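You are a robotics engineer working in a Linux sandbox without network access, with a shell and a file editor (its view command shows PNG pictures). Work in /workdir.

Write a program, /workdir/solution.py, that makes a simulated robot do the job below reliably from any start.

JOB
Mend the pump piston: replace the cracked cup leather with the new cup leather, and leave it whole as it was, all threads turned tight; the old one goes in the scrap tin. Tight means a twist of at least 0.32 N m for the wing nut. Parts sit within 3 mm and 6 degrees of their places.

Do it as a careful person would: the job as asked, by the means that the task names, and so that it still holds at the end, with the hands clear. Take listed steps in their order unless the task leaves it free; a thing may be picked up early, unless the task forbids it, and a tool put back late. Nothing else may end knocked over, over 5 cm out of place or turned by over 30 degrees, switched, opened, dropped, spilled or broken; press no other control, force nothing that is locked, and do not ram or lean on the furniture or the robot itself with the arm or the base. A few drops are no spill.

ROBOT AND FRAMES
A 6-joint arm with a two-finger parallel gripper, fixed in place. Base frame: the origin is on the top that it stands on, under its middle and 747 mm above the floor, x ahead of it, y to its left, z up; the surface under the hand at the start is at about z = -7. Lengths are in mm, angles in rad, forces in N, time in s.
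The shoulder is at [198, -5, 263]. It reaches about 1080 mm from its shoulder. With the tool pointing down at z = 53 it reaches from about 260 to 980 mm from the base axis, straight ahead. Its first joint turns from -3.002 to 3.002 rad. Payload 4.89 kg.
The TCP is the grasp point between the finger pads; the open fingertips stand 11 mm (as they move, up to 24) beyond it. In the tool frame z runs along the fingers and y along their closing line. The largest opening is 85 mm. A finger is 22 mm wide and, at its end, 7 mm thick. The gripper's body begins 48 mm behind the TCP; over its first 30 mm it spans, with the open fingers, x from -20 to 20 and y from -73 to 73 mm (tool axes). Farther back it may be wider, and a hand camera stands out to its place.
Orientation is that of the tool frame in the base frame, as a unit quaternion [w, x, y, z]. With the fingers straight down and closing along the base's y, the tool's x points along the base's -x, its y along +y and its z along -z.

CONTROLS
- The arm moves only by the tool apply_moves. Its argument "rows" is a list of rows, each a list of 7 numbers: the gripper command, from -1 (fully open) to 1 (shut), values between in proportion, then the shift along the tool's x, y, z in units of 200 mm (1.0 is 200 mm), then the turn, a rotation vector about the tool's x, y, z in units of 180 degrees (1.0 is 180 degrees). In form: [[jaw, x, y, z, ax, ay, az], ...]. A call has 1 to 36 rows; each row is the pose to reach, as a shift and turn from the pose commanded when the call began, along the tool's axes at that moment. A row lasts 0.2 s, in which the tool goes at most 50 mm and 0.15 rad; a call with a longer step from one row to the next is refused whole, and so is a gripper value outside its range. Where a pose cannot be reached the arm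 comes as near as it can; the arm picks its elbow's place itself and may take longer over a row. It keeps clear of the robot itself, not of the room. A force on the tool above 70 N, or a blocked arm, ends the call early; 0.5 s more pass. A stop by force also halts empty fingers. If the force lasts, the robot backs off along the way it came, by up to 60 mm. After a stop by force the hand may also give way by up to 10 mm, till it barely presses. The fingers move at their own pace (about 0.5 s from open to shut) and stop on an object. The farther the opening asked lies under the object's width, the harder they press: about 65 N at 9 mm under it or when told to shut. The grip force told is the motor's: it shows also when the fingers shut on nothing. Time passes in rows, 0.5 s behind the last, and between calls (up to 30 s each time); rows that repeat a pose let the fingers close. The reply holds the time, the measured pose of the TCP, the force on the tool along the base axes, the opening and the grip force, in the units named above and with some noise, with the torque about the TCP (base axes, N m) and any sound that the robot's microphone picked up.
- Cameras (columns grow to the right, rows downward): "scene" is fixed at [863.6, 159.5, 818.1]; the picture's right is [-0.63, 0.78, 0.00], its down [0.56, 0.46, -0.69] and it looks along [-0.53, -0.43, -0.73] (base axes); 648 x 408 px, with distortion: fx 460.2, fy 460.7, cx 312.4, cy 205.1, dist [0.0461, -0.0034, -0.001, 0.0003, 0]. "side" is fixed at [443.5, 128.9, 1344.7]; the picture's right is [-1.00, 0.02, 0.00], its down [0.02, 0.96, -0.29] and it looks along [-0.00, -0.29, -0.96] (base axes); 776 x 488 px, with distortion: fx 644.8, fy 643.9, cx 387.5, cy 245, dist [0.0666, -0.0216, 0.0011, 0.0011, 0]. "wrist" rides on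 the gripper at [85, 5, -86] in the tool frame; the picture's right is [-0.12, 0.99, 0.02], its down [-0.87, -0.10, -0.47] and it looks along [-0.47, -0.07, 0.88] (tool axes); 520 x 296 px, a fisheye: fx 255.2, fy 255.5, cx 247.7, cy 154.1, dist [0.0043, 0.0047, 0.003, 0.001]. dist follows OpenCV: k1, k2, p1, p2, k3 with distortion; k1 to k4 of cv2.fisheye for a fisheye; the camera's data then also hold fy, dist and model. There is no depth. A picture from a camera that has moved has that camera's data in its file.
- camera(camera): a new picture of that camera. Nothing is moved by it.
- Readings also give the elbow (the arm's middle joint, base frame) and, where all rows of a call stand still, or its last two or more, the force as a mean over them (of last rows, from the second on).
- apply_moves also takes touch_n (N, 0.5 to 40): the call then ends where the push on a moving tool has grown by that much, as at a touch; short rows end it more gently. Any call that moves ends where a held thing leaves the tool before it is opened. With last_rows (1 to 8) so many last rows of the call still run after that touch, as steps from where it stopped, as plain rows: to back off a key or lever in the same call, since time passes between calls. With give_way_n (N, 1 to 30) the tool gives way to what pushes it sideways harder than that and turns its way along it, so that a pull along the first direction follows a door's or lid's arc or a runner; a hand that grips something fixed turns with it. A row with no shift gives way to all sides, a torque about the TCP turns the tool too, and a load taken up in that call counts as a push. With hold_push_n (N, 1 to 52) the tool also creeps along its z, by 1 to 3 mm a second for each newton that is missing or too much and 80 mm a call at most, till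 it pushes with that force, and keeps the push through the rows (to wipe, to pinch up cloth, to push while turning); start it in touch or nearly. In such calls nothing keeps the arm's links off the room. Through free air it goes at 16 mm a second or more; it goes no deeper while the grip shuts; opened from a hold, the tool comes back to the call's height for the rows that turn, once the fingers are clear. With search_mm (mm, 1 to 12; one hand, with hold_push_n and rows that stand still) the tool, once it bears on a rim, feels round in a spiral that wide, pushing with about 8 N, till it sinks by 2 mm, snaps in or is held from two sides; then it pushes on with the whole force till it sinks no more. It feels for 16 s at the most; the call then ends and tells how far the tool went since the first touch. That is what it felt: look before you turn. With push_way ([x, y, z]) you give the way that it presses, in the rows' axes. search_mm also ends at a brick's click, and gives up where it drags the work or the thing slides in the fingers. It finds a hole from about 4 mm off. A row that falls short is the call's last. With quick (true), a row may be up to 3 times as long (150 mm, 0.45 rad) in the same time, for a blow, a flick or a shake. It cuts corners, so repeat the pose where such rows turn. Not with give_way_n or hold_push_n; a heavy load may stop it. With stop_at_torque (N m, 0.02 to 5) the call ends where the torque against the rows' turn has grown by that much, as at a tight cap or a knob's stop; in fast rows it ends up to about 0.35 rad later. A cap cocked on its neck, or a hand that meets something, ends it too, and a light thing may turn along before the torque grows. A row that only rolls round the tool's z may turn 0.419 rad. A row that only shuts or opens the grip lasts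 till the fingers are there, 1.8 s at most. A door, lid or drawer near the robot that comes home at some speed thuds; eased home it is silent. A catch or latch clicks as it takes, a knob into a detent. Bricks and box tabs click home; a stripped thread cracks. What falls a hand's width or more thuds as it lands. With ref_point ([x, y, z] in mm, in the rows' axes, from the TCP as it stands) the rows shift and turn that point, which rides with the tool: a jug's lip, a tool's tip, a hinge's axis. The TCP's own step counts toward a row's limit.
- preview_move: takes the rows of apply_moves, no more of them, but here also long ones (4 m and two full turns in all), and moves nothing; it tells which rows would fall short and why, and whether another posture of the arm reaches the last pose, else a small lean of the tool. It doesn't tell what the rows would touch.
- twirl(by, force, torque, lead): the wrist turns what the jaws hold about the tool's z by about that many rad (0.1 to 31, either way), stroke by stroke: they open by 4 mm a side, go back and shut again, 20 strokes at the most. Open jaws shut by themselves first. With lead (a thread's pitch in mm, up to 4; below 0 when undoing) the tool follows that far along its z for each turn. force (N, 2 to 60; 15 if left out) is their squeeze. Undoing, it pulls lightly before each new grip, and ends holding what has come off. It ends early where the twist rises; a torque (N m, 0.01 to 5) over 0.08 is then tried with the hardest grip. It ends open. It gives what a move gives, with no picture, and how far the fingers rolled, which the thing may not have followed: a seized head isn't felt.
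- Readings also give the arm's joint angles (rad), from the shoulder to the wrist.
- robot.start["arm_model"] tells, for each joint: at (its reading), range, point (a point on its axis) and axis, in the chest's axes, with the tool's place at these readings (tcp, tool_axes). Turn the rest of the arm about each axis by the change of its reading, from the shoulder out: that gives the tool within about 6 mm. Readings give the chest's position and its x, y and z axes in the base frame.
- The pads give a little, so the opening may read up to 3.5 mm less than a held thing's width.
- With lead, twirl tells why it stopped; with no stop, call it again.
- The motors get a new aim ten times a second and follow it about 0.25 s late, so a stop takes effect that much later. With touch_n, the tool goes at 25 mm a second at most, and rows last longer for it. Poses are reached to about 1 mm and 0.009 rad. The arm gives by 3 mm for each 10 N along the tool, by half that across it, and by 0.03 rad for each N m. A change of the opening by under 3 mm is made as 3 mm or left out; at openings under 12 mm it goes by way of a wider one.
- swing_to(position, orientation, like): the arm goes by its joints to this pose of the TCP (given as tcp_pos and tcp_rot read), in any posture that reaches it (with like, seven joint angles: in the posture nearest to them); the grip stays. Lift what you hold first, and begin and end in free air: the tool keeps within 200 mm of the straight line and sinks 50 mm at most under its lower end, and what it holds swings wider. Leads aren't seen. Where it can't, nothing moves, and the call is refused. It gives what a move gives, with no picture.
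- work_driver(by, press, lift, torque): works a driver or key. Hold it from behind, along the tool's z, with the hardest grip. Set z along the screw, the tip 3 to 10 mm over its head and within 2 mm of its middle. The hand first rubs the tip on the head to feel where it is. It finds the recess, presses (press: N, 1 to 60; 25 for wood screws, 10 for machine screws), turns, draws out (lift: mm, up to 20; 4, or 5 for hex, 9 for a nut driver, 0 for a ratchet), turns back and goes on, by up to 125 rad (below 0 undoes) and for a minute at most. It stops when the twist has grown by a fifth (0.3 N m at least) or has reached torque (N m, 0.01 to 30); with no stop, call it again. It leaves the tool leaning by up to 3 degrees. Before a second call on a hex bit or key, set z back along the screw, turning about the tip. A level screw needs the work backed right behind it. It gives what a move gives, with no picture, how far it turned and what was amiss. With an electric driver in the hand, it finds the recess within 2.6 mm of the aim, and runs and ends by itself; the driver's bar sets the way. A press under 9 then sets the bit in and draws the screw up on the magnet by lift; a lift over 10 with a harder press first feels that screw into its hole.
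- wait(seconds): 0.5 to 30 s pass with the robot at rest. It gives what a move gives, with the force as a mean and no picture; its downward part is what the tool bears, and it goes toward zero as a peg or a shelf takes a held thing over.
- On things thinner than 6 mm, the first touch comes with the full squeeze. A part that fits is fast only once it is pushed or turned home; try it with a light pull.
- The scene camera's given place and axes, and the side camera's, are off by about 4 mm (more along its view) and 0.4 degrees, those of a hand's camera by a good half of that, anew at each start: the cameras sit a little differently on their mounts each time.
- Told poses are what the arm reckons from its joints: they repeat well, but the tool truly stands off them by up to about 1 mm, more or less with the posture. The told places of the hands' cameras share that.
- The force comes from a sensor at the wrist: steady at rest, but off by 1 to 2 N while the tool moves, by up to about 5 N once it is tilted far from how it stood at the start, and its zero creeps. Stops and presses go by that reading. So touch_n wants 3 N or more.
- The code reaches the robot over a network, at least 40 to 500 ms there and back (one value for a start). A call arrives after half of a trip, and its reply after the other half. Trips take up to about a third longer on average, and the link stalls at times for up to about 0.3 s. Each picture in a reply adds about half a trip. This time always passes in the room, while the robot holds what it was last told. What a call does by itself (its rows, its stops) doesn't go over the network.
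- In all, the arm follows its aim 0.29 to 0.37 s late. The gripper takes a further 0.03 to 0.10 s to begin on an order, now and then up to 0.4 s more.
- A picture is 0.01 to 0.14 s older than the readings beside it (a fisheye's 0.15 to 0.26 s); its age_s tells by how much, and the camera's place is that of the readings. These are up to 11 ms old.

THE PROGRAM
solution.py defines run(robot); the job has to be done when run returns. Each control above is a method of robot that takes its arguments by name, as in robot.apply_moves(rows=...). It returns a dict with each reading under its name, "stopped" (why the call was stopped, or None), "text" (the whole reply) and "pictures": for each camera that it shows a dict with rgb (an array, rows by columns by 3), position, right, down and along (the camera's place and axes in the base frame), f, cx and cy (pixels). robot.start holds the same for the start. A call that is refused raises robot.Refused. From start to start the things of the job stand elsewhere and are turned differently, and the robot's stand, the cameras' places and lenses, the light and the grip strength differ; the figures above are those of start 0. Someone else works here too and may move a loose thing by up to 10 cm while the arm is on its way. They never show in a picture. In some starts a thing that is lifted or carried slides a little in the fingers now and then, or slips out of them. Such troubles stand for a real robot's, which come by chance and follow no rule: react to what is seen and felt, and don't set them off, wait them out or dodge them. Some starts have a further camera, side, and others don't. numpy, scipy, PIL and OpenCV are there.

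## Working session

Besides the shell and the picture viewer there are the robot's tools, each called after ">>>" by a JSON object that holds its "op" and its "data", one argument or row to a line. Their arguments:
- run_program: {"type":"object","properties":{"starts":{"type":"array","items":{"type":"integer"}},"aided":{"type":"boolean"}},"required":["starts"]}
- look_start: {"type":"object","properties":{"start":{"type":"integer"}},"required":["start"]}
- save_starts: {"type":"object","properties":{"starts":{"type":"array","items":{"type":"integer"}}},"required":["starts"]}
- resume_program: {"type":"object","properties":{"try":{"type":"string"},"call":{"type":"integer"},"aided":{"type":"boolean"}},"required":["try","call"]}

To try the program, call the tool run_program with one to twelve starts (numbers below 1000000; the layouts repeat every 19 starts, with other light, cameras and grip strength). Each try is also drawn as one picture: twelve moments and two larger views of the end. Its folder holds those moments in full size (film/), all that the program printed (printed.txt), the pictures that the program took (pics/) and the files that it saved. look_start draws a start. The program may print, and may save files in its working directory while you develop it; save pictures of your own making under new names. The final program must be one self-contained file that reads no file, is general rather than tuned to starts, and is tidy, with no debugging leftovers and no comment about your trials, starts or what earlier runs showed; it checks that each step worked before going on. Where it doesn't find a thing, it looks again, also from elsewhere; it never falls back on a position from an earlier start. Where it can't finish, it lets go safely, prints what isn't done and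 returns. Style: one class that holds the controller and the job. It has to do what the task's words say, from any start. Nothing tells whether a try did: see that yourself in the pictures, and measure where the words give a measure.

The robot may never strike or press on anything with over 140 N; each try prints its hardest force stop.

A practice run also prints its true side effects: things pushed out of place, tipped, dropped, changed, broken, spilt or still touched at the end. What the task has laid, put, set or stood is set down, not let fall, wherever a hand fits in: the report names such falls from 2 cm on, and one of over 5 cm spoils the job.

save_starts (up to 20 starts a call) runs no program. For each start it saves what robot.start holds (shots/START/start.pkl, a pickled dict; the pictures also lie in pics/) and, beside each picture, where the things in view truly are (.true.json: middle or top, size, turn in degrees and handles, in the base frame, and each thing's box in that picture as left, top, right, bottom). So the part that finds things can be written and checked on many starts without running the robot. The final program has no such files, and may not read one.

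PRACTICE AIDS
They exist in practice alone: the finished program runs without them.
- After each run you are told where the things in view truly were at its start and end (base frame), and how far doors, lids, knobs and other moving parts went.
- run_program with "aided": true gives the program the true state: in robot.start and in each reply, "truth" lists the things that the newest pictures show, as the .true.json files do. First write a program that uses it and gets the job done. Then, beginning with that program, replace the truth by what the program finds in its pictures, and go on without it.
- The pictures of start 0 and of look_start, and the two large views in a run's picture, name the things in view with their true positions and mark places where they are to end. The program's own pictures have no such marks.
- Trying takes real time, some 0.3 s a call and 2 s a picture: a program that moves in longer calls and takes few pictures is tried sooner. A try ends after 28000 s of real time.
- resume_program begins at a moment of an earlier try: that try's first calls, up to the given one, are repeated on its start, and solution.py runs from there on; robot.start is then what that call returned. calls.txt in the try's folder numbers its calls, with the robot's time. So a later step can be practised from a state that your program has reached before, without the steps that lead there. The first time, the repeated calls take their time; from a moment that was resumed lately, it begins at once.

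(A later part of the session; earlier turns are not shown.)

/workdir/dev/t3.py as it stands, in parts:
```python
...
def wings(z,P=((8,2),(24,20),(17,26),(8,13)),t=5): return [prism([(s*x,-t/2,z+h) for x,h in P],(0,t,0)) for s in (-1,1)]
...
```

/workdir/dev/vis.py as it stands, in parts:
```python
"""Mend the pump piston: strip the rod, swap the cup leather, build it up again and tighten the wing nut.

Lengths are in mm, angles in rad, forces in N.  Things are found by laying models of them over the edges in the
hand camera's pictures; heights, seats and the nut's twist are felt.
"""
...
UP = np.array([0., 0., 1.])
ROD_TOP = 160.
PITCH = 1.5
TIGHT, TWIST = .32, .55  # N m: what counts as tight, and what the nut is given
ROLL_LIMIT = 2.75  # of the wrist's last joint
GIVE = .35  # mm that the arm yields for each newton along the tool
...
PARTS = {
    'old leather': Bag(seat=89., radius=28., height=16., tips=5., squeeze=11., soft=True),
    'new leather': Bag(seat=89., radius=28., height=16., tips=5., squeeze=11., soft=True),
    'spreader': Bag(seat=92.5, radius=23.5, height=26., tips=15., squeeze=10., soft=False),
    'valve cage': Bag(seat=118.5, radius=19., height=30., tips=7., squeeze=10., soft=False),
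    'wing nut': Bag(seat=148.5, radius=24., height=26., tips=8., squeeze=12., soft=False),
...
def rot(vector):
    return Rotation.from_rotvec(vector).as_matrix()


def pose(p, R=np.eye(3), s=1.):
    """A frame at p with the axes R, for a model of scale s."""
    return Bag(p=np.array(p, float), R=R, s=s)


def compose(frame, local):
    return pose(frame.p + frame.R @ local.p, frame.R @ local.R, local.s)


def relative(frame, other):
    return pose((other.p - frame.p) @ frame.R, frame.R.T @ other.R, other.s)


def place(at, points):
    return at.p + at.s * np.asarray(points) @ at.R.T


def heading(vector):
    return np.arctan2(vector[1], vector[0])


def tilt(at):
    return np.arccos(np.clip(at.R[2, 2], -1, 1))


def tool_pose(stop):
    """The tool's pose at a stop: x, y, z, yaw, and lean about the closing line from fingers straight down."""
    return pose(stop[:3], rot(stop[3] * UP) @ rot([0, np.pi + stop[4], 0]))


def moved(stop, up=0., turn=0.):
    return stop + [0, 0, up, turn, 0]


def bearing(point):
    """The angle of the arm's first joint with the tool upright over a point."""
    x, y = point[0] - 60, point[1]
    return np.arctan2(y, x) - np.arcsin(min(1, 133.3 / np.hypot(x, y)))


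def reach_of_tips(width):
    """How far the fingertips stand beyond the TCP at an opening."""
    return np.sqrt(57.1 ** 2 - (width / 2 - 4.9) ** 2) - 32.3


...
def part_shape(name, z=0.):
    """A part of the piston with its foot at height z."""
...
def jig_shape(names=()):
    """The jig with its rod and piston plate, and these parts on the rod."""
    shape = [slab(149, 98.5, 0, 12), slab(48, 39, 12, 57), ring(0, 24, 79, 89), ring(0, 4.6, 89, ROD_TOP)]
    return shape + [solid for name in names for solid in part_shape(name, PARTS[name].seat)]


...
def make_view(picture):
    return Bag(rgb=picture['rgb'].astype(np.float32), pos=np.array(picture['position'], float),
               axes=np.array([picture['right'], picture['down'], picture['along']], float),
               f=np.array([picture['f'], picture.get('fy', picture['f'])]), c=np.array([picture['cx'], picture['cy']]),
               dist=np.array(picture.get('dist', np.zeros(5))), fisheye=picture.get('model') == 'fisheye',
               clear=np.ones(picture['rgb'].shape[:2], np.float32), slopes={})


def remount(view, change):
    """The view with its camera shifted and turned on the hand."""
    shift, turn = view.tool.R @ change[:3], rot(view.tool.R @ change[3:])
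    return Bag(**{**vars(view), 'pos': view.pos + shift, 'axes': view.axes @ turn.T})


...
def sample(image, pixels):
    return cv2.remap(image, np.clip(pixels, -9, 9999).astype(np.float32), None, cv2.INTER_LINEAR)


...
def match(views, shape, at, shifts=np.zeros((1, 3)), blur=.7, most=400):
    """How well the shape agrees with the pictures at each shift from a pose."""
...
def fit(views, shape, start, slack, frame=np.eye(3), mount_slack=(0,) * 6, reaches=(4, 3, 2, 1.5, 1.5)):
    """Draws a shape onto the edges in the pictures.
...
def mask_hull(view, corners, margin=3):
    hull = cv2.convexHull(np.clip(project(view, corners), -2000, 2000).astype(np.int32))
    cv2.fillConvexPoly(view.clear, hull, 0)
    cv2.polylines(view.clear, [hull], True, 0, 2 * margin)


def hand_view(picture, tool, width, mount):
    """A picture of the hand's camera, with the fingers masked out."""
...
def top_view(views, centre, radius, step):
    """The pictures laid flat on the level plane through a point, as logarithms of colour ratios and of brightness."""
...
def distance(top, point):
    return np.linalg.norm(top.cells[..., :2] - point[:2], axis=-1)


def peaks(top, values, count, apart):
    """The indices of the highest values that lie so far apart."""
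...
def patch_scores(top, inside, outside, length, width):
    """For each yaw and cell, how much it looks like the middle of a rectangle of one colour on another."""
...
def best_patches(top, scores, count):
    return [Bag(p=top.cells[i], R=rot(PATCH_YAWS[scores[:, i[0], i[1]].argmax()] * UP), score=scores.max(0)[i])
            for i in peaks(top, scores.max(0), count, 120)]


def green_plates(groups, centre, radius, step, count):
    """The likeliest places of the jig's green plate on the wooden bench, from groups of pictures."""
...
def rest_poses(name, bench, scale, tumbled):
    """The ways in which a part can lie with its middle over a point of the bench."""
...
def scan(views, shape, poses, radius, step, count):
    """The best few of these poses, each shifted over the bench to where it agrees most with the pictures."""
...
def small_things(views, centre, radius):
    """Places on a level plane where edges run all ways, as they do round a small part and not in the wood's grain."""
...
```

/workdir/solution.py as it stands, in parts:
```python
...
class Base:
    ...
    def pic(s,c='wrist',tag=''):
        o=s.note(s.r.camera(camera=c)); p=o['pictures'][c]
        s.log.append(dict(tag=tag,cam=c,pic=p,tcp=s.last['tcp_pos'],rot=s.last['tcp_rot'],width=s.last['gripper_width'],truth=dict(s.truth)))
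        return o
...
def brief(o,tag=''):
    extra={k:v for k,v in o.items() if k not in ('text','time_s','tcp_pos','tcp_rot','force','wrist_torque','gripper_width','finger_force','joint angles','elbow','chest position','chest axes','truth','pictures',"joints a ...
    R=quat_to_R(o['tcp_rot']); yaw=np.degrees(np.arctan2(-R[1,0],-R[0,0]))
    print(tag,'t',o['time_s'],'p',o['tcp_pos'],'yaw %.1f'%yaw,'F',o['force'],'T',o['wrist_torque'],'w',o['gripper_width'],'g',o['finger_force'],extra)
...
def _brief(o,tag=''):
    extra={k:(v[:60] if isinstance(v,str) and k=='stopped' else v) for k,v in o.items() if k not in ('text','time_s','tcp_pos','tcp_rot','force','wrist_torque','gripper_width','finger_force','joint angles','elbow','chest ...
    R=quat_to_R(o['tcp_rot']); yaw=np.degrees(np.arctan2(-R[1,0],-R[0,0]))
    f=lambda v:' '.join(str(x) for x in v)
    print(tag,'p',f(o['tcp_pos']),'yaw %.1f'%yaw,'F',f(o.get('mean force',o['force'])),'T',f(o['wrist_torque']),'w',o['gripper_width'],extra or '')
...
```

View /workdir/my/m.png

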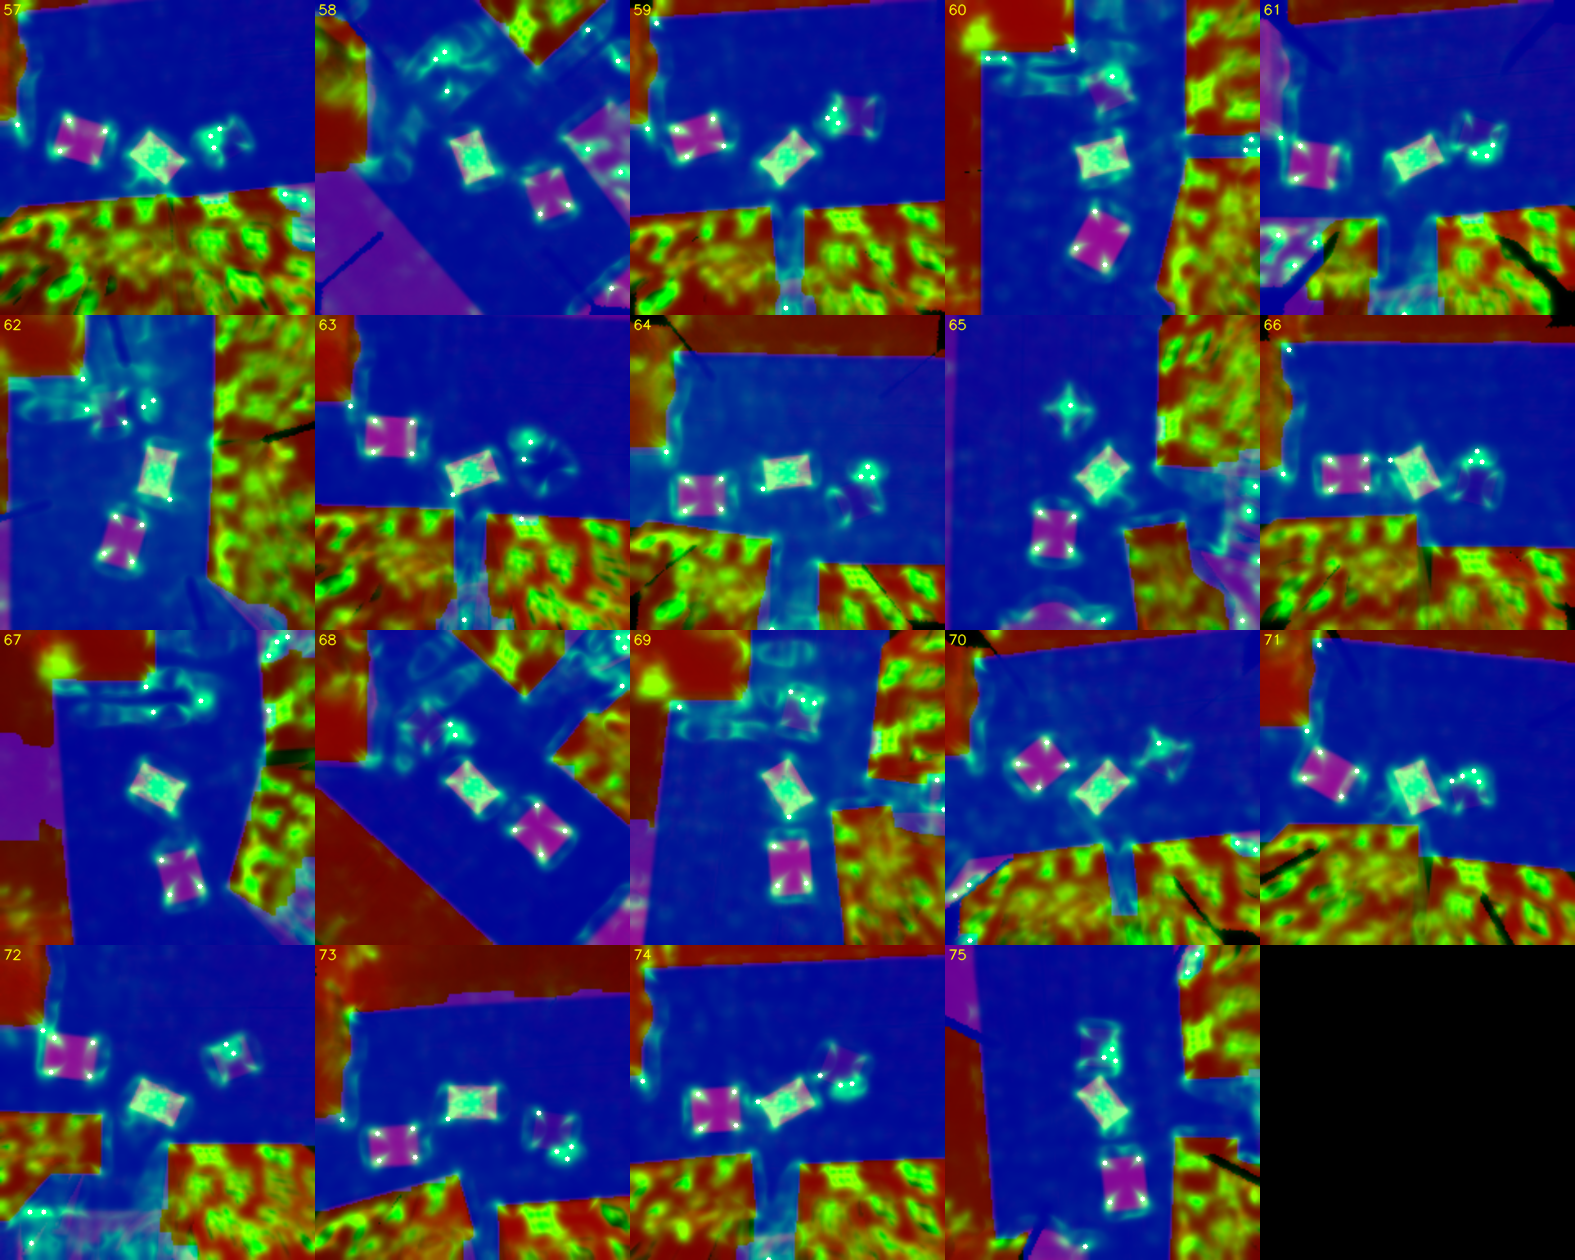

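```bash
cd /workdir && cat > dev/job.py <<'E'


class PistonJob:
    """The arm's controller and the job.  A step that does not work raises RuntimeError and is tried afresh."""

    def __init__(self, robot):
        self.robot = robot
        self.reading = robot.start
        self.told = self.tool()
        self.aim = np.array([*self.told.p, heading(self.told.R[:, 1]) - np.pi / 2, 0.])
        self.width = 85.
        self.mount = np.zeros(6)
        self.jig = self.tin = self.held = self.room = self.colours = None
        self.survey = []
        self.stack = ['old leather', 'spreader', 'valve cage', 'wing nut']
        self.lying = {}
        self.blocked = []

    # ------------------------------------------------------------ moving

    def tool(self):
        w, x, y, z = self.reading['tcp_rot']
        return pose(self.reading['tcp_pos'], Rotation.from_quat([x, y, z, w]).as_matrix())

    def push(self):
        """The upward force on the tool."""
        return self.reading.get('mean force', self.reading['force'])[2]

    def twist(self):
        return self.reading['wrist_torque'][2]

    def go(self, *stops, width=None, rest=0, pace=36., **limits):
        """Moves through the stops, or sets the opening where one is a plain number.  Tells whether a limit ended it."""
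        self.width = self.width if width is None else width
        here, path = self.aim, []
        for stop in stops:
            if np.isscalar(stop):
                self.width = stop
                path.append((here, stop))
                continue
            shift, turn = np.linalg.norm((stop - here)[:3]), np.linalg.norm((stop - here)[3:])
            rolls = shift < .4 * turn and stop[4] == here[4] == 0
            count = max(1, int(np.ceil(max(shift / pace, turn / (.395 if rolls else .135)))))
            first = 0 if rolls and not path else 1
            path += [(row, self.width) for row in np.linspace(here, stop, count + 1)[first:]]
            here = stop
        path += [(here, self.width)] * rest
        while path:
            count = next((i for i, (row, _) in enumerate(path[:36]) if abs(row[3] - self.aim[3]) > np.pi + 1e-6), 36)
            if self.send(path[:count], limits):
                return True
            path = path[count:]
        return False

    def send(self, path, limits):
        rows = []
        for stop, width in path:
            step = relative(self.told, tool_pose(stop))
            turn = Rotation.from_matrix(step.R).as_rotvec()
            if np.linalg.norm(turn) > 3 and turn[2] * (stop[3] - self.aim[3]) > 0:
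                turn = -turn
            rows.append([float(v) for v in (np.clip(1 - width / 42.5, -1, 1), *step.p / 200, *turn / np.pi)])
        self.reading = self.robot.apply_moves(rows=rows, **limits)
        why, tool = self.reading['stopped'], self.tool()
        short = not why and np.linalg.norm(tool.p - path[-1][0][:3]) > 6 + GIVE * np.linalg.norm(self.reading['force'])
        if not why and not short:
            self.aim = path[-1][0]
            self.told = tool_pose(self.aim)
            return False
        ends = [self.aim] + [stop for stop, _ in path]
        line = np.vstack([np.linspace(a, b, 40) for a, b in zip(ends, ends[1:])])
        turned = (line[:, 3] + np.pi / 2 - heading(tool.R[:, 1]) + np.pi) % (2 * np.pi) - np.pi
        self.aim = line[np.argmin(np.linalg.norm(line[:, :3] - tool.p, axis=1) + 50 * abs(turned))]
        self.told = tool_pose(self.aim)
        if "row's line" not in (why or ''):
            self.aim[:3], self.told = tool.p, tool
        if short or 'asked' not in why:
            raise RuntimeError(why or 'the arm fell short')
        return True

    def wrist_zero(self, point):
        """The hand's yaw over a point at which the wrist's last joint is in the middle of its range."""
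        turned = (bearing(point) - bearing(self.aim) + np.pi) % (2 * np.pi) - np.pi
        return self.aim[3] + self.reading['joint angles'][-1] + turned

    def clearance(self, points):
        """How far points lie from the leaflets, the robot's stand and the bench's edge."""
        cells = (np.atleast_2d(points)[:, :2] - self.room.cells[0, 0, :2]) / self.room.step
        return sample(self.room.clearance, np.clip(cells, 0, len(self.room.cells) - 1)[None])[0]

    def best_yaw(self, point, base=None, every=np.pi / 6, limit=ROLL_LIMIT):
        """The yaw, of those that lie whole steps from a base, that keeps the hand and its camera clearest."""
        zero, base = self.wrist_zero(point), self.aim[3] if base is None else base
        yaws = base + every * (np.arange(-12, 13) + round((zero - base) / every))

        def cost(yaw):
            body = place(tool_pose([*point[:2], 0, yaw, 0]),
                         [(115, -25, 0), (115, 25, 0), (70, 0, 0), (0, -75, 0), (0, 75, 0), (-55, 0, 0)])
            gaps = self.clearance(body)
            if np.linalg.norm((point - self.jig.p)[:2]) > 20:
                gaps = np.minimum(gaps, np.linalg.norm((body - self.jig.p)[:, :2], axis=1) - 45)
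            return (np.clip(45 - gaps, 0, None) ** 2).sum() + 10 * abs(yaw - self.aim[3]) + 5 * (yaw - zero) ** 2
        return min(yaws[abs(yaws - zero) <= limit], key=cost)

    def travel(self, goal, width=None):
        """Goes up, across and down to a stop, over the top of the jig where the way leads near it."""
        way = np.linspace(self.aim[:2], goal[:2], 20)
        far = np.linalg.norm(way[-1] - way[0]) > 25
        height = max(self.aim[2], goal[2])
        if far or abs(goal[3] - self.aim[3]) > .4:
            near_jig = np.linalg.norm(way - self.jig.p[:2], axis=1).min() < 165
            tight = near_jig or self.clearance(way).min() < 110
            height = max(height, self.level(ROD_TOP) + 52 if tight else self.jig.p[2] + 85)
        stops = [moved(self.aim, height - self.aim[2]), moved(goal, height - goal[2]), goal]
        self.go(*stops, width=width, rest=1)

    def rise(self, height):
        """Goes straight up to a height, if it is lower, and sets the hand upright."""
        lifted = moved(self.aim, max(0., height - self.aim[2]))
        self.go(lifted, lifted * [1, 1, 1, 1, 0], rest=1)

    def level(self, height):
        """The z of a height of the jig's model."""
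        return self.jig.p[2] + self.jig.s * height

    def over_rod(self, z, yaw=None):
        return np.array([*self.jig.p[:2], z, self.aim[3] if yaw is None else yaw, 0.])

    # ------------------------------------------------------------ looking

    def look(self):
        picture = self.robot.camera(camera='wrist')['pictures']['wrist']
        return hand_view(picture, self.tool(), self.reading['gripper_width'], self.mount)

    def look_round(self, count, step):
        """Pictures from where the hand is, with a roll of the wrist between them."""
        zero, span = self.wrist_zero(self.aim), step * (count - 1)
        way = 1 if self.aim[3] < zero else -1
        first = zero + way * np.clip(way * (self.aim[3] - zero), -ROLL_LIMIT, ROLL_LIMIT - span)
        views = []
        for yaw in first + way * step * np.arange(count):
            if abs(yaw - self.aim[3]) > .01:
                self.go(moved(self.aim, turn=yaw - self.aim[3]), rest=1)
            views.append(self.look())
        return views

    def jig_in(self, views, guess, radius):
        """The whole piston on its jig, fitted to pictures from on high."""
        shape = jig_shape(self.stack)
        poses = [pose([*guess.p[:2], -5.], rot(turn * UP) @ guess.R, .97) for turn in (-.16, -.08, 0, .08, .16)]
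        start = scan(views, shape, poses, radius, 3., 1)[0]
        return fit(views, shape, start, [3, 3, 6, 0, 0, .1, .03], mount_slack=[2, 2, 0, .005, .005, 0])

    def find_jig(self):
        """Goes over the likeliest places in the fixed cameras' pictures, then along the bench, till the jig shows."""
        groups = [[make_view(picture)] for picture in self.robot.start['pictures'].values()]
        places = [guess.p for guess in green_plates(groups, 6 * UP, 900, 6., 2)]
        places += [rot((heading(places[0]) + a) * UP) @ [520., 0, 0] for a in (0, -.6, .6, -1.2, 1.2)]
        self.rise(400.)
        for spot in places:
            for _ in range(2):
                arc = np.linspace([np.hypot(*self.aim[:2]), heading(self.aim), self.aim[3]],
                                  [np.hypot(*spot[:2]), heading(spot), self.wrist_zero(spot) - 2.7], 5)[1:]
                self.go(*[np.array([r * np.cos(a), r * np.sin(a), 400., yaw, 0]) for r, a, yaw in arc], rest=1)
                self.survey = self.look_round(4, np.pi / 2)
                guess = green_plates([self.survey], np.array([*spot[:2], 6.]), 350, 4., 1)[0]
                jig = self.jig_in(self.survey, guess, 18)
                log('jig', guess.score, jig)
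                if jig.score < .35:
                    break
                if np.linalg.norm((jig.p - spot)[:2]) < 60:
                    self.jig = jig
                    return
                spot = jig.p
        raise RuntimeError('the jig was not found')

    def measure_jig(self):
        """Finds the rod from close by and, as it is seen from all sides, how the camera sits on the hand."""
        shape = jig_shape(self.stack[:-1])
        self.go(self.over_rod(400.), self.over_rod(self.level(ROD_TOP) + 55, self.aim[3] + .7), rest=1)
        close = self.look_round(4, np.pi / 2)
        start = scan(close, shape, [self.jig], 6, 1., 1)[0]
        for _ in range(2):
            jig = fit(self.survey + close, shape, start, [3, 3, 4, 0, 0, .1, .02], mount_slack=[3, 3, 0, .005, .005, 0],
                      reaches=(6, 5, 4, 3, 2, 1.5, 1.5))
            turned = relative(jig, self.nut_in([remount(view, jig.mount) for view in close], jig))
            if abs(turned.R[0, 0]) > .995:
                shape = jig_shape(self.stack)
            start = jig
        score = match([remount(view, jig.mount) for view in close], shape, jig)[0]
        log('measured', jig, jig.mount, score)
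        if score < .35:
            raise RuntimeError('the jig is not where it was seen')
        self.jig = jig
        self.shift_mount(jig.mount)

    def shift_mount(self, change):
        self.mount = self.mount + change
        self.survey = [remount(view, change) for view in self.survey]

    def nut_in(self, views, jig):
        """The wing nut's pose on the rod."""
        shape = part_shape('wing nut')
        lifts = np.outer(np.arange(-2., 14), UP)
        poses = []
        for yaw in np.arange(0, np.pi, np.pi / 36):
            at = pose(place(jig, PARTS['wing nut'].seat * UP), rot(yaw * UP), jig.s)
            scores = match(views, shape, at, lifts, 1.)
            poses.append((scores.max(), pose(at.p + lifts[scores.argmax()], at.R, at.s)))
        return fit(views, shape, max(poses, key=lambda item: item[0])[1], [.5, .5, 1, 0, 0, .1, 0], reaches=(2, 1.5, 1.5))

    def coolness(self, top):
        """0 where the top view has the bench's colour, 1 where it is grey."""
        return np.clip((self.colours.wood - top.warmth) / max(self.colours.wood - self.colours.grey, .15), 0, 1)

    def tin_in(self, views, centre, radius):
        top = top_view(views, np.array([*centre[:2], self.jig.p[2] + 22]), radius + 100, 4.)
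        cool = self.coolness(top)
        allowed = (distance(top, self.jig.p) > 100) & (distance(top, centre) < radius)
        return best_patches(top, patch_scores(top, cool, 1 - cool, 143, 123) * allowed, 1)[0]

    def map_bench(self):
        """Takes the bench's colour, the tin's place and the clearance from tall things out of the survey."""
        top = top_view(self.survey, self.jig.p + 10 * UP, 520, 5.)
        around = top.seen & (abs(distance(top, self.jig.p) - 160) < 60)
        x, y, _ = np.moveaxis(abs((top.cells - self.jig.p) @ self.jig.R), -1, 0)
        self.colours = Bag(wood=np.median(top.warmth[around]),
                           grey=np.median(top.warmth[(abs(x - 58) < 8) & (y < 40)]) + .1)
        self.tin = self.tin_in(self.survey, self.jig.p, 430)
        log('tin', self.tin)
        low = (distance(top, self.jig.p) < 100) | (distance(top, self.tin.p) < 105)
        tall = cv2.morphologyEx(np.uint8((self.coolness(top) > .6) & top.seen), cv2.MORPH_OPEN, np.ones((3, 3)))
        _, labels, sizes, _ = cv2.connectedComponentsWithStats(tall * ~low)
        free = cv2.morphologyEx(np.uint8((labels == 0) | (sizes[labels, 4] < 150)), cv2.MORPH_OPEN, np.ones((15, 15)))
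        labels = cv2.connectedComponents(free)[1]
        bench = np.uint8(labels == labels[len(labels) // 2, len(labels) // 2])
        top.clearance = cv2.distanceTransform(bench, cv2.DIST_L2, 5) * top.step
        self.room = top

    def take_stock(self):
        self.find_jig()
        self.measure_jig()
        self.map_bench()

    def track_jig(self, views, names):
        """The jig's pose with these parts on its rod, looked for farther off if it has left its place."""
        shape, slack = jig_shape(names), [3, 3, 0, 0, 0, .1, 0]
        turns = [pose(self.jig.p, rot(a * UP) @ self.jig.R, self.jig.s) for a in np.arange(-16, 16) * np.pi / 32]
        jig = fit(views, shape, scan(views, shape, turns[14:19], 8, 1.5, 1)[0], slack, reaches=(3, 2, 1.5, 1.5))
        if match(views, shape[:1], jig)[0] < .35:
            rough = scan(views, shape[:1], turns, 130, 6., 3)
            jig = max([jig] + [fit(views, shape, at, slack) for at in scan(views, shape, rough, 8, 1.5, 3)],
                      key=lambda at: at.score)
        return jig

    def see_jig(self, name):
        """Looks at the jig from two sides with the hand empty, and notes whether a part is the top one on the rod."""
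        below = [other for other in self.stack if other != name]
        for height in (55, 55, 200, 55):
            self.travel(self.over_rod(self.level(ROD_TOP) + height, self.best_yaw(self.jig.p)), width=85.)
            views = self.look_round(2, np.pi)
            jig = self.track_jig(views, below)
            if name == 'wing nut':
                part = self.nut_in(views, jig)
                there = part.score > .33
            else:
                part = self.track_jig(views, below + [name])
                there = part.score > jig.score
                jig = part if there else jig
            log('see jig', name, there, jig, part.score, self.track_jig(views, below).score, jig.p - self.jig.p)
            if jig.score > .3:
                settled = np.linalg.norm(jig.p - self.jig.p) < 10 and height < 100
                self.jig, self.stack = jig, below + [name] * there
                if settled:
                    return part
        raise RuntimeError('the jig is not to be seen')

    def part_in(self, views, name, centre, radius, tumbled=False):
        """The best fit of a part that lies near a point of the bench."""
        shape, soft = part_shape(name), PARTS[name].soft
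        levels = (0, 5, 10) if soft or tumbled else (0,)
        poses = [at for z in levels
                 for at in rest_poses(name, np.array([*centre[:2], self.jig.p[2] + z]), self.jig.s, tumbled)]
        rough = scan(views, shape, poses, radius, 2.5, 6)
        slack = [3, 3, 3, .1, .1, .1, 0] if soft or tumbled else [3, 3, 1, 0, 0, .2, 0]
        return max((fit(views, shape, at, slack) for at in scan(views, shape, rough, 3, 1., 4)), key=lambda at: at.score)

    def likely_places(self, views, name, centre, radius, tumbled):
        """Where a part may lie, the likeliest place first."""
        top, busy = small_things(views, np.array([*centre[:2], self.jig.p[2] + 15]), radius)
        busy *= self.clearance(top.cells.reshape(-1, 3)).reshape(busy.shape) > 5
        for other, at in self.lying.items():
            busy *= (distance(top, at.p) > 25) | (other == name)
        shape, found = part_shape(name), []
        for index in peaks(top, busy * (distance(top, self.jig.p) > 35), int(radius / 20), 35):
            spot = np.array([*top.cells[index][:2], self.jig.p[2]])
            poses = [at for z in (0, 9) for at in rest_poses(name, spot + z * UP, self.jig.s, tumbled)
                     if not 0 < tilt(at) < 1]
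            found += scan(views, shape, poses, 30, 2.5, 1)
        found.sort(key=lambda at: -at.score)
        return [at.p for i, at in enumerate(found) if all(np.linalg.norm(at.p - other.p) > 40 for other in found[:i])]

    def see_part(self, name, spot, tumbled=False):
        """Looks at a place from close by; gives the part's pose, or None if it is not there."""
        for _ in range(3):
            crowded = np.linalg.norm((spot - self.jig.p)[:2]) < 160 or self.clearance(spot)[0] < 60
            height = self.level(ROD_TOP) + 45 if crowded else self.jig.p[2] + 95
            self.travel(np.array([*spot[:2], height, self.best_yaw(spot), 0]), width=85.)
            at = self.part_in(self.look_round(2, .75 * np.pi), name, spot, 30, tumbled)
            log('see part', name, at)
            if at.score < .42:
                return None
            if np.linalg.norm((at.p - spot)[:2]) < 20:
                return at
            spot = at.p
        return None

    def find_part(self, name):
        """Looks where a part was last seen, then round there from on high, then over the whole bench."""
        last = self.lying[name].p if name in self.lying else self.likely_places(
            self.survey, name, self.jig.p, 460, False)[0]
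        at = self.see_part(name, last)
        for centre, height, radius in ((last, 260, 220), (self.jig.p, 400, 480)):
            if at is None:
                self.travel(np.array([*centre[:2], height, self.best_yaw(centre), 0]), width=85.)
                views = self.look_round(4, np.pi / 2)
                for spot in self.likely_places(views, name, centre, radius, True)[:3]:
                    at = at or self.see_part(name, spot, True)
        if at is None:
            raise RuntimeError(f'the {name} was not found')
        self.lying[name] = at
        return at

    def free_place(self):
        """A bare patch of the bench near the jig, with room for the hand."""
        top = self.room
        from_jig = distance(top, self.jig.p)
        around = top.seen & (abs(from_jig - 180) < 80) & (top.clearance > 20)
        odd = np.sqrt(sum(((cv2.medianBlur(np.float32(v), 5) - np.median(v[around])) / spread) ** 2
                          for v, spread in ((top.red, .05), (top.yellow, .08), (top.light, .25))))
        odd = cv2.dilate(np.where(top.seen, np.minimum(odd, 3), 1.5), cv2.getStructuringElement(cv2.MORPH_ELLIPSE, (25, 25)))
        cost = (100 * np.clip(odd - .7, 0, None) + .5 * from_jig + 5 * np.clip(175 - from_jig, 0, None)
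                + 1.5 * np.clip(130 - top.clearance, 0, None)
                + 3 * np.clip(abs(distance(top, np.zeros(2)) - 570) - 200, 0, None))
        for point, gap in [(self.tin.p, 150)] + [(p, 95) for p in self.blocked + [at.p for at in self.lying.values()]]:
            cost += 10 * np.clip(gap - distance(top, point), 0, None)
        return np.array([*top.cells[peaks(top, -cost, 1, 1)[0]][:2], self.jig.p[2]])

    # ------------------------------------------------------------ holding

    def span(self, name):
        return 2 * PARTS[name].radius * self.jig.s

    def grip_height(self, name):
        """How far over a part's foot the TCP is in the grip."""
        return PARTS[name].tips + reach_of_tips(self.span(name) - 2)

    def grip(self, name, at, yaw, lean=0.):
        """Comes down round a part along the fingers' line and closes on it."""
        goal = np.array([*(at.p + self.grip_height(name) * at.R[:, 2]), yaw, lean])
        back = np.r_[-tool_pose(goal).R[:, 2], 0, 0]
        self.travel(goal + (PARTS[name].height - PARTS[name].tips + 4) * back, width=self.span(name) + 18)
        if self.go(goal, touch_n=8, rest=1) and np.linalg.norm((self.aim - goal)[:3]) > 3:
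            raise RuntimeError(f'the fingers met something over the {name}')
        self.close(name, at)

    def close(self, name, at):
        self.go(self.span(name) - PARTS[name].squeeze, rest=2)
        local = relative(self.tool(), at)
        local.p[1] = 0.
        self.held = Bag(name=name, at=local)
        self.lying.pop(name, None)
        log('closed', name, local)
        self.check_grip()

    def gripping(self):
        part = PARTS[self.held.name]
        under = self.span(self.held.name) - self.reading['gripper_width']
        return -4 < under < part.squeeze - 1.2 and self.reading['finger_force'] > 3

    def check_grip(self):
        if not self.gripping():
            raise RuntimeError(f'the {self.held.name} is not in the fingers')

    def see_held(self):
        """Measures how the part sits in the fingers; gives the picture with the part masked out."""
        self.check_grip()
        view, tool, shape = self.look(), self.tool(), part_shape(self.held.name)
        start = compose(tool, self.held.at)
        slack = [1.5, .5, 1, .01, .03, .03, 0]
        at = fit([view], shape, start, slack, tool.R, reaches=(3, 2, 1.5, 1.5))
        log('held', self.held.name, relative(tool, at), at.score, relative(tool, at).p - self.held.at.p)
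        self.held.at = relative(tool, at)
        mask_hull(view, place(at, np.vstack([solid.edges[:, :3] for solid in shape])))
        return view

    def carrying(self, foot, yaw):
        """The stop at which the held part stands upright with its foot at a point."""
        axis = self.held.at.R[:, 2]
        lean = np.arctan2(axis[0], -axis[2])
        stop = np.array([0, 0, 0, yaw, lean if abs(lean) > .03 else 0.])
        stop[:3] = foot - tool_pose(stop).R @ self.held.at.p
        return stop

    def release(self, extra=14.):
        name, at = self.held.name, compose(self.tool(), self.held.at)
        self.go(self.span(name) + extra, rest=1)
        self.held = None
        return at

    def set_down(self, spot, yaw, extra=14.):
        """Lowers the held part till it stands, and lets go unless it met something well over the spot."""
        name = self.held.name
        self.travel(self.carrying(spot + 45 * UP, yaw))
        self.see_held()
        goal = self.carrying(spot, yaw)
        touched = self.go(moved(goal, 40), moved(goal, -10), touch_n=4)
        log('set down', name, touched, self.aim[2] - goal[2])
        if not touched or self.aim[2] - goal[2] > 5:
            self.go(moved(goal, 50))
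            return False
        self.lying[name] = self.release(extra)
        self.rise(spot[2] + 90)
        return True

    def park(self, name):
        for _ in range(4):
            spot = self.free_place()
            if self.set_down(spot, self.best_yaw(spot)):
                return
            self.blocked.append(spot)
        raise RuntimeError(f'no free place for the {name}')

    def pick_up(self, name):
        at = self.find_part(name)
        if tilt(at) > .5:
            raise RuntimeError(f'the {name} has fallen over')
        lean = 0.
        if tilt(at) > .09:
            yaw = self.best_yaw(at.p, heading(at.R[:, 2]), np.pi)
            lean = tilt(at) * np.cos(yaw - heading(at.R[:, 2]))
        else:
            at.R = rot(heading(at.R[:, 0]) * UP)
            across = heading(at.R[:, 1])
            yaw = self.best_yaw(at.p, across, np.pi) if name == 'wing nut' else self.best_yaw(at.p)
        self.grip(name, at, yaw, lean)
        self.go(moved(self.aim, 45), pace=20)
        self.check_grip()

    # ------------------------------------------------------------ the rod

    def lift_off(self, name):
        """Draws the top part up off the rod."""
        seat = pose(place(self.jig, PARTS[name].seat * UP), self.jig.R, self.jig.s)
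        self.travel(self.over_rod(self.aim[2], self.best_yaw(self.jig.p)))
        self.grip(name, seat, self.aim[3])
        self.clear_rod()
        self.check_grip()
        self.stack.remove(name)

    def clear_rod(self):
        foot = compose(self.tool(), self.held.at).p[2]
        if self.go(moved(self.aim, max(0., self.level(ROD_TOP) + 8 - foot)), touch_n=11):
            raise RuntimeError(f'the {self.held.name} binds on the rod')

    def over_rod_end(self, yaw):
        """Brings the held part over the rod and looks at both; gives the stop that sets its foot on the rod's end."""
        for _ in range(3):
            self.travel(self.carrying(place(self.jig, ROD_TOP * UP) + 14 * UP, yaw))
            jig = self.track_jig([self.see_held()], self.stack)
            shift = np.linalg.norm(jig.p - self.jig.p)
            log('over rod', jig.score, jig.p - self.jig.p)
            if jig.score < .3:
                break
            if shift < 1.5:
                return self.carrying(place(self.jig, ROD_TOP * UP), yaw)
            self.jig = jig
        raise RuntimeError('the jig is not where it was')

    def put_on(self, name):
        """Feels the held part's hole on to the rod, slides it down to its seat and checks it there."""
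        yaw = self.best_yaw(self.jig.p)
        for probe in ((0, 0), (1, 0), (-1, 0), (0, 1), (0, -1), (2, 0), (-2, 0), (1.2, 1), (-1.2, -1), (1.2, -1), (-1.2, 1)):
            goal = self.over_rod_end(yaw) + np.r_[rot(yaw * UP) @ [*probe, 0], 0, 0]
            self.go(moved(goal, 12), moved(goal, 4), pace=6, rest=1)
            log('aimed', probe, self.tool().p - self.aim[:3])
            seat = moved(goal, self.level(PARTS[name].seat) - self.level(ROD_TOP))
            self.go(moved(goal, -6), pace=2, touch_n=3) or self.go(moved(seat, -5), touch_n=6)
            log('slid', name, self.aim[2] - seat[2])
            if self.aim[2] < goal[2] - 4:
                break
        else:
            raise RuntimeError(f'the {name} does not go on to the rod')
        short = self.aim[2] - seat[2]
        self.release()
        self.see_jig(name)
        if name not in self.stack:
            raise RuntimeError(f'the {name} is not on its seat')

    # ------------------------------------------------------------ the wing nut

    def feel_height(self, nut):
        """Touches the cage's top on both sides of the nut's hub, which tells how high the camera sits on the hand."""
        width = 20.8 * self.jig.s + 5
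        goal = self.over_rod(self.level(PARTS['wing nut'].seat) + reach_of_tips(width),
                             self.best_yaw(self.jig.p, heading(nut.R[:, 0]), np.pi))
        self.travel(moved(goal, 36), width=width)
        touched = self.go(moved(goal, 8), touch_n=5) or self.go(moved(goal, -10), pace=2, touch_n=4)
        self.go(moved(self.aim, -1.5), rest=2)
        error = self.tool().p[2] - reach_of_tips(self.reading['gripper_width']) - self.level(PARTS['wing nut'].seat)
        log('felt', touched, error)
        self.go(moved(goal, 40))
        if not touched or abs(error) > 9:
            raise RuntimeError("the cage's top was not felt where it was seen")
        self.jig.p[2] += error
        nut.p[2] += error
        self.shift_mount(np.array([0, 0, -error, 0, 0, 0]))

    def nut_yaw(self, nut, lowest):
        """The first yaw from a given one on at which the fingers close on the ends of the wings."""
        return lowest + (heading(nut.R[:, 1]) - lowest) % np.pi

    def screwed(self, stop, turn):
        return moved(stop, turn * PITCH / (2 * np.pi), turn)

    def nut_holds(self):
        """Pulls lightly at the held nut, and tells whether its thread keeps it on the rod."""
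        start = self.aim
        self.go(moved(start, 2.5), rest=3)
        pull = self.held.zero - self.push()
        log('pull', pull, start[2])
        return pull > 2.8

    def unscrew(self, nut):
        name = 'wing nut'
        end = self.wrist_zero(self.jig.p) + ROLL_LIMIT - .1
        yaw = self.nut_yaw(nut, end - np.pi - 1.9)
        self.travel(self.over_rod(self.aim[2], yaw))
        self.go(rest=3)
        zero = self.push()
        self.grip(name, nut, yaw)
        self.held.zero = zero
        start = self.aim
        pressed = moved(start, -30 * GIVE)
        self.go(pressed, pace=4)
        for k in range(6):
            self.go(self.screwed(self.aim, .15), rest=1)
        self.go(self.screwed(pressed, end - yaw), self.screwed(start, end - yaw))
        opened, shut = self.span(name) + 12, self.width
        for _ in range(26):
            here = self.aim
            if compose(self.tool(), self.held.at).p[2] > self.level(ROD_TOP) - 4:
                if not self.nut_holds():
                    break
                self.go(here)
            back = moved(here, turn=-np.pi)
            self.go(opened, back, back, shut)
            self.check_grip()
            if self.go(self.screwed(back, np.pi), stop_at_torque=.3):
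                raise RuntimeError('the wing nut binds')
        else:
            raise RuntimeError('the wing nut does not come off')
        self.clear_rod()
        self.check_grip()
        self.stack.remove(name)

    def start_nut(self):
        """Sets the held nut on the rod's end and turns it till its thread has taken."""
        first = self.wrist_zero(self.jig.p) + ROLL_LIMIT - .1
        for _ in range(4):
            goal = self.over_rod_end(first)
            self.go(moved(goal, 12), moved(goal, 4), pace=6, rest=3)
            self.held.zero = self.push()
            touched = self.go(moved(goal, -8), pace=2, touch_n=3)
            log('nut touch', touched, self.aim[2] - goal[2])
            foot = place(self.jig, ROD_TOP * UP) + (self.aim[2] - goal[2] - 1.5) * UP
            turns = np.linspace(0, -2 * ROLL_LIMIT + .2, 42)
            bound = self.go(*[self.carrying(foot + a * PITCH / (2 * np.pi) * UP, first + a) for a in turns],
                            stop_at_torque=.25)
            if bound:
                self.go(*[self.carrying(foot, yaw) for yaw in np.linspace(self.aim[3], first, 42)])
                continue
            self.go(moved(self.aim, 1.5))
            here = self.aim
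            if self.nut_holds():
                self.go(here)
                return
        raise RuntimeError("the wing nut's thread does not take")

    def screw_on(self, name):
        self.start_nut()
        self.release()
        nut = self.see_jig(name)
        log('started', nut)
        if name not in self.stack:
            raise RuntimeError('the wing nut is not on the rod')
        end = self.wrist_zero(self.jig.p) - .5
        yaw = self.nut_yaw(nut, end)
        self.travel(self.over_rod(self.aim[2], yaw))
        self.grip(name, nut, yaw)
        opened, shut = self.span(name) + 12, self.width
        zero = self.twist()
        for _ in range(26):
            here = self.aim
            pressed = moved(here, -15 * GIVE)
            if self.go(pressed, self.screwed(pressed, end - here[3]), stop_at_torque=.2):
                break
            here = self.screwed(here, end - here[3])
            back = moved(here, turn=np.pi)
            self.go(here, here, opened, back, back, shut)
            self.check_grip()
        else:
            raise RuntimeError('the wing nut does not run down')
        self.go(moved(self.aim, -30 * GIVE), pace=4, rest=2)
        for _ in range(14):
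            self.go(moved(self.aim, turn=-.1), rest=2)
            if self.twist() - zero > TWIST:
                break
        reached = self.twist() - zero
        self.go(moved(self.aim, turn=.03), moved(self.aim, 30 * GIVE, .03))
        self.release()
        nut = self.see_jig(name)
        log('tight', reached, nut, nut.p[2] - self.level(PARTS[name].seat))

    # ------------------------------------------------------------ the job

    def scrap(self, name):
        """Sets the held leather down in the middle of the tin."""
        for height in (300, 300, 380, 300):
            yaw = self.best_yaw(self.tin.p, heading(self.tin.R[:, 1]), np.pi)
            self.travel(np.array([*self.tin.p[:2], height, yaw, 0]))
            tin = self.tin_in([self.see_held()], self.tin.p, 130)
            log('tin', tin)
            if tin.score > .5:
                shift, self.tin = np.linalg.norm((tin.p - self.tin.p)[:2]), tin
                if shift < 20:
                    break
        else:
            raise RuntimeError('the scrap tin was not found')
        spot = np.array([*self.tin.p[:2], self.jig.p[2] + 4])
        if not self.set_down(spot, self.best_yaw(spot, heading(self.tin.R[:, 1]), np.pi), extra=8.):
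            raise RuntimeError('the leather met something over the tin')
        self.rise(220)
        tin = self.tin_in([self.look()], spot, 130)
        log('tin after', tin)

    def take(self, name):
        if name in self.stack:
            part = self.see_jig(name)
        if name not in self.stack:
            self.pick_up(name)
        elif name == 'wing nut':
            self.feel_height(part)
            self.unscrew(part)
        else:
            self.lift_off(name)

    def run(self):
        self.take_stock()
        for name, deliver in (('wing nut', self.park), ('valve cage', self.park), ('spreader', self.park),
                              ('old leather', self.scrap), ('new leather', self.put_on), ('spreader', self.put_on),
                              ('valve cage', self.put_on), ('wing nut', self.screw_on)):
            log('STEP', name, deliver.__name__)
            self.take(name)
            deliver(name)


def run(robot):
    PistonJob(robot).run()
E
cat > dev/wrap.py <<'E'


import pickle, traceback, time, copy
_S = Bag(n=0, truth={}, pics=[], calls=[], lines=[], job=None, last=None)
_N = {'old leather': 'cracked cup leather', 'new leather': 'cup leather', 'spreader': 'brass spreader'}
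def _f(v):
    if isinstance(v, Bag) and hasattr(v, 'p'):
        return '<%s y%.1f t%.1f%s%s>' % (_f(v.p), np.degrees(heading(v.R[:, 0])), np.degrees(tilt(v)), ' s%.3f' % v.s if hasattr(v, 's') else '', ' sc%.2f' % v.score if hasattr(v, 'score') else '')
    if isinstance(v, (np.ndarray, list, tuple)): return '[' + ' '.join(_f(x) for x in v) + ']'
    if isinstance(v, (float, np.floating)): return '%.2f' % v if abs(v) < 10 else '%.1f' % v
    return str(v)
def _t(n):
    t = _S.truth.get(_N.get(n, n))
    return '' if not t else '%s %s z%s y%s t%s' % (n, _f([int(x) for x in t['centre'][:2]]), int(t['foot_top_z'][0]), int(t['yaw']), t['tilt'])
def log(*a):
    line = '#%d %s' % (_S.n, ' '.join(_f(x) for x in a))
    for x in a:
        if isinstance(x, str) and x in PARTS and _t(x): line += ' | ' + _t(x)
    if a[0] in ('see jig', 'measured', 'felt', 'tight'): line += ' | ' + _t('piston jig')
    if a[0] in ('tight', 'started', 'pull', 'felt'): line += ' | ' + _t('wing nut')
    if a[0].startswith('tin'): line += ' | ' + _t('scrap tin')
    _S.lines.append(line)
    if a[0] == 'STEP' or a[0] == 'TROUBLE':
        st = {k: v for k, v in vars(_S.job).items() if k not in ('robot', 'reading')}
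        st['survey'] = [Bag(**{**vars(v), 'slopes': {}, 'rgb': v.rgb.astype(np.uint8), 'clear': v.clear > .5}) for v in st['survey']]
        if len(_S.lines) < 3000: pickle.dump(st, open('state_%d.pkl' % _S.n, 'wb'))
class _Spy:
    def __init__(s, r):
        s._r = r; s.start = r.start; s.Refused = r.Refused; s._note(r.start)
    def _note(s, o):
        if 'tcp_pos' in o: _S.last = o
        t = o.get('truth')
        for th in ((t['things'] if isinstance(t, dict) else t) if t else []):
            if 'centre' in th: _S.truth[th['name']] = th
    def __getattr__(s, name):
        def call(**kw):
            o = getattr(s._r, name)(**kw); _S.n += 1; s._note(o); l = _S.last
            if name == 'camera':
                j = _S.job
                _S.pics.append(dict(tag=str(_S.n), n=_S.n, cam=kw['camera'], pic=o['pictures'][kw['camera']], tcp=l['tcp_pos'], rot=l['tcp_rot'], width=l['gripper_width'], truth=dict(_S.truth),
                                    mount=j.mount.copy(), jig=copy.deepcopy(j.jig), held=copy.deepcopy(j.held), stack=list(j.stack), by=[f.name for f in traceback.extract_stack()[-6:-1]]))
            else:
                w, x, y, z = o['tcp_rot']; R = Rotation.from_quat([x, y, z, w]).as_matrix()
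                _S.lines.append('   %d t%.0f %s r%d p%s y%.1f j%.2f F%s T%s w%.1f g%.0f %s %s' % (_S.n, o['time_s'], traceback.extract_stack()[-4].name, len(kw.get('rows', [])), _f(o['tcp_pos']), np.degrees(heading(R[:, 1])) - 90, o['joint angles'][-1], _f(o.get('mean force', o['force'])), _f(o['wrist_torque']), o['gripper_width'], o['finger_force'], (o['stopped'] or '')[:50], ' '.join(x for x in o['text'].split('\n') if 'sound' in x or 'heard' in x or 'reach' in x)))
            return o
        return call
def run(robot):
    t0 = time.process_time()
    try:
        _S.job = PistonJob(_Spy(robot))
        _dev(_S.job)
    except BaseException:
        _S.lines.append(traceback.format_exc()); print(traceback.format_exc()[-600:])
    finally:
        _S.lines.append('cpu %.0f' % (time.process_time() - t0))
        open('trace.txt', 'w').write('\n'.join(_S.lines) + '\n')
        pickle.dump(_S.pics, open('log.pkl', 'wb'))
def _dev(job):
    job.run()
E
sed -i 's/        return sample(self.room.clearance, np.clip(cells, 0, len(self.room.cells) - 1)\[None\])\[0\]/        columns, rows = np.clip(cells.round().astype(int), 0, len(self.room.cells) - 1).T\n        return self.room.clearance[rows, columns]/' dev/job.py
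sed -i "s/below + \[name\] \* there/below + [name] * bool(there)/" dev/job.py
cat dev/vis.py dev/job.py dev/wrap.py > solution.py; python3 -c "import solution"; grep -h -o "stopped[^}]*" runs/0*/printed.txt | cut -c1-200 | sort | uniq -c | sort -rn | head; df -h /workdir | tail -1
```

```text
      6 stopped': "stopped in row 9: the force on the tool changed by as much as was asked; the commanded pose now lies on the row's line, as far along as the tool got"
      4 stopped': "stopped in row 7: the force on the tool changed by as much as was asked; the commanded pose now lies on the row's line, as far along as the tool got"
      3 stopped': "stopped in row 5: the force on the tool changed by as much as was asked; the commanded pose now lies on the row's line, as far along as the tool got"
      2 stopped': "stopped in row 8: the force on the tool changed by as much as was asked; the commanded pose now lies on the row's line, as far along as the tool got"
      2 stopped': "stopped in row 6: the force on the tool changed by as much as was asked; the commanded pose now lies on the row's line, as far along as the tool got"
      2 stopped': "stopped in row 12: the force on the tool changed by as much as was asked; the commanded pose now lies on the row's line, as far along as the tool got"
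      2 stopped': "stopped in row 11: the force on the tool changed by as much as was asked; the commanded pose now lies on the row's line, as far along as the tool got", 'stopped in row 11': "the force on th
      1 stopped': 'stopped in row 4: the held thing left the tool; the commanded pose is now the measured one'
      1 stopped': 'stopped in row 24: the torque grew by the amount asked; the commanded pose is now the measured one'
      1 stopped': "stopped in row 24: the force on the tool changed by as much as was asked; the commanded pose now lies on the row's line, as far along as the tool got", 'stopped in row 24': "the force on th
/dev/vda        252G  2.1G   80G   3% /
```

>>> {"op": "run_program", "data": {
  "starts": [76,77],
  "aided": true
}}

```text
start 76: the program ran to its end; ended at 290 s after 143 calls; force stops 0; side effects: none; picture: runs/018_start76/film.png
truly, at the start (base frame, mm): piston jig middle [516.0, -309.0, 70.0], turned 141.0 degrees; piston plate middle [516.0, -309.0, 74.0], turned 141.0 degrees; cup leather middle [686.0, -249.0, 10.0], turned 169.0 degrees; brass spreader middle [516.0, -309.0, 95.0], turned 141.0 degrees; valve cage middle [516.0, -309.0, 122.0], turned 141.0 degrees; wing nut middle [516.0, -309.0, 149.0], turned 141.0 degrees; cracked cup leather middle [516.0, -309.0, 86.0], turned 141.0 degrees; scrap tin top [289.0, -255.0, -3.0], turned 163.0 degrees; pump piston leaflet middle [324.0, -544.0, 137.0], turned -175.0 degrees; scrap tin middle [289.0, -255.0, 8.0], turned 163.0 degrees
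truly, at the end (base frame, mm): piston jig middle [516.0, -309.0, 70.0], turned 141.0 degrees; piston plate middle [516.0, -309.0, 74.0], turned 141.0 degrees; cup leather middle [288.0, -256.0, 5.0], turned 0.0 degrees; brass spreader middle [416.0, -164.0, 6.0], turned 141.0 degrees; valve cage middle [622.0, -170.0, 8.0], turned 171.0 degrees; wing nut middle [517.0, -134.0, 6.0], turned -75.0 degrees; cracked cup leather middle [516.0, -309.0, 86.0], turned 141.0 degrees; scrap tin top [289.0, -256.0, -3.0], turned 163.0 degrees; frog game leaflet middle [803.0, -514.0, 137.0], turned -174.0 degrees; spares board middle [729.0, -259.0, -2.0], turned -150.0 degrees
~~~~~~~^^^^^^^^^^^^^^^^^^
  File "solution.py", line 726, in see_part
    self.travel(np.array([*spot[:2], height, self.best_yaw(spot), 0]), width=85.)
    ~~~~~~~~~~~^^^^^^^^^^^^^^^^^^^^^^^^^^^^^^^^^^^^^^^^^^^^^^^^^^^^^^^^^^^^^^^^^^
  File "solution.py", line 533, in travel
    self.go(*stops, width=width, rest=1)
    ~~~~~~~^^^^^^^^^^^^^^^^^^^^^^^^^^^^^
  File "solution.py", line 467, in go
    if self.send(path[:count], limits):
       ~~~~~~~~~^^^^^^^^^^^^^^^^^^^^^^
  File "solution.py", line 495, in send
    raise RuntimeError(why or 'the arm fell short')
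RuntimeError: the arm fell short

start 77: the program ran to its end; ended at 390 s after 165 calls; force stops 0; side effects: none; picture: runs/018_start77/film.png
truly, at the start (base frame, mm): piston jig middle [414.0, -192.0, 68.0], turned -69.0 degrees; piston plate middle [414.0, -192.0, 71.0], turned -69.0 degrees; cup leather middle [329.0, 123.0, 8.0], turned 133.0 degrees; brass spreader middle [414.0, -192.0, 93.0], turned -69.0 degrees; valve cage middle [414.0, -192.0, 120.0], turned -69.0 degrees; wing nut middle [414.0, -192.0, 147.0], turned -69.0 degrees; cracked cup leather middle [414.0, -192.0, 84.0], turned -69.0 degrees; scrap tin top [643.0, -302.0, -5.0], turned -70.0 degrees; frog game leaflet middle [547.0, 302.0, 122.0], turned -48.0 degrees; spares board middle [333.0, 86.0, -4.0], turned -41.0 degrees
truly, at the end (base frame, mm): piston jig middle [413.0, -192.0, 68.0], turned -69.0 degrees; piston plate middle [413.0, -192.0, 71.0], turned -69.0 degrees; cup leather middle [645.0, -304.0, 3.0], turned 96.0 degrees; brass spreader middle [328.0, -347.0, 4.0], turned -99.0 degrees; valve cage middle [574.0, -122.0, 6.0], turned -39.0 degrees; wing nut middle [424.0, -367.0, 4.0], turned 74.0 degrees; cracked cup leather middle [413.0, -192.0, 84.0], turned -69.0 degrees; scrap tin top [643.0, -302.0, -5.0], turned -70.0 degrees; scrap tin middle [643.0, -302.0, 6.0], turned -70.0 degrees; spares board middle [333.0, 86.0, -4.0], turned -41.0 degrees
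Traceback (most recent call last):
  File "solution.py", line 1138, in run
    _dev(_S.job)
    ~~~~^^^^^^^^
  File "solution.py", line 1146, in _dev
    job.run()
    ~~~~~~~^^
  File "solution.py", line 1082, in run
    self.take(name)
    ~~~~~~~~~^^^^^^
  File "solution.py", line 1069, in take
    self.pick_up(name)
    ~~~~~~~~~~~~^^^^^^
  File "solution.py", line 855, in pick_up
    raise RuntimeError(f'the {name} has fallen over')
RuntimeError: the new leather has fallen over
```

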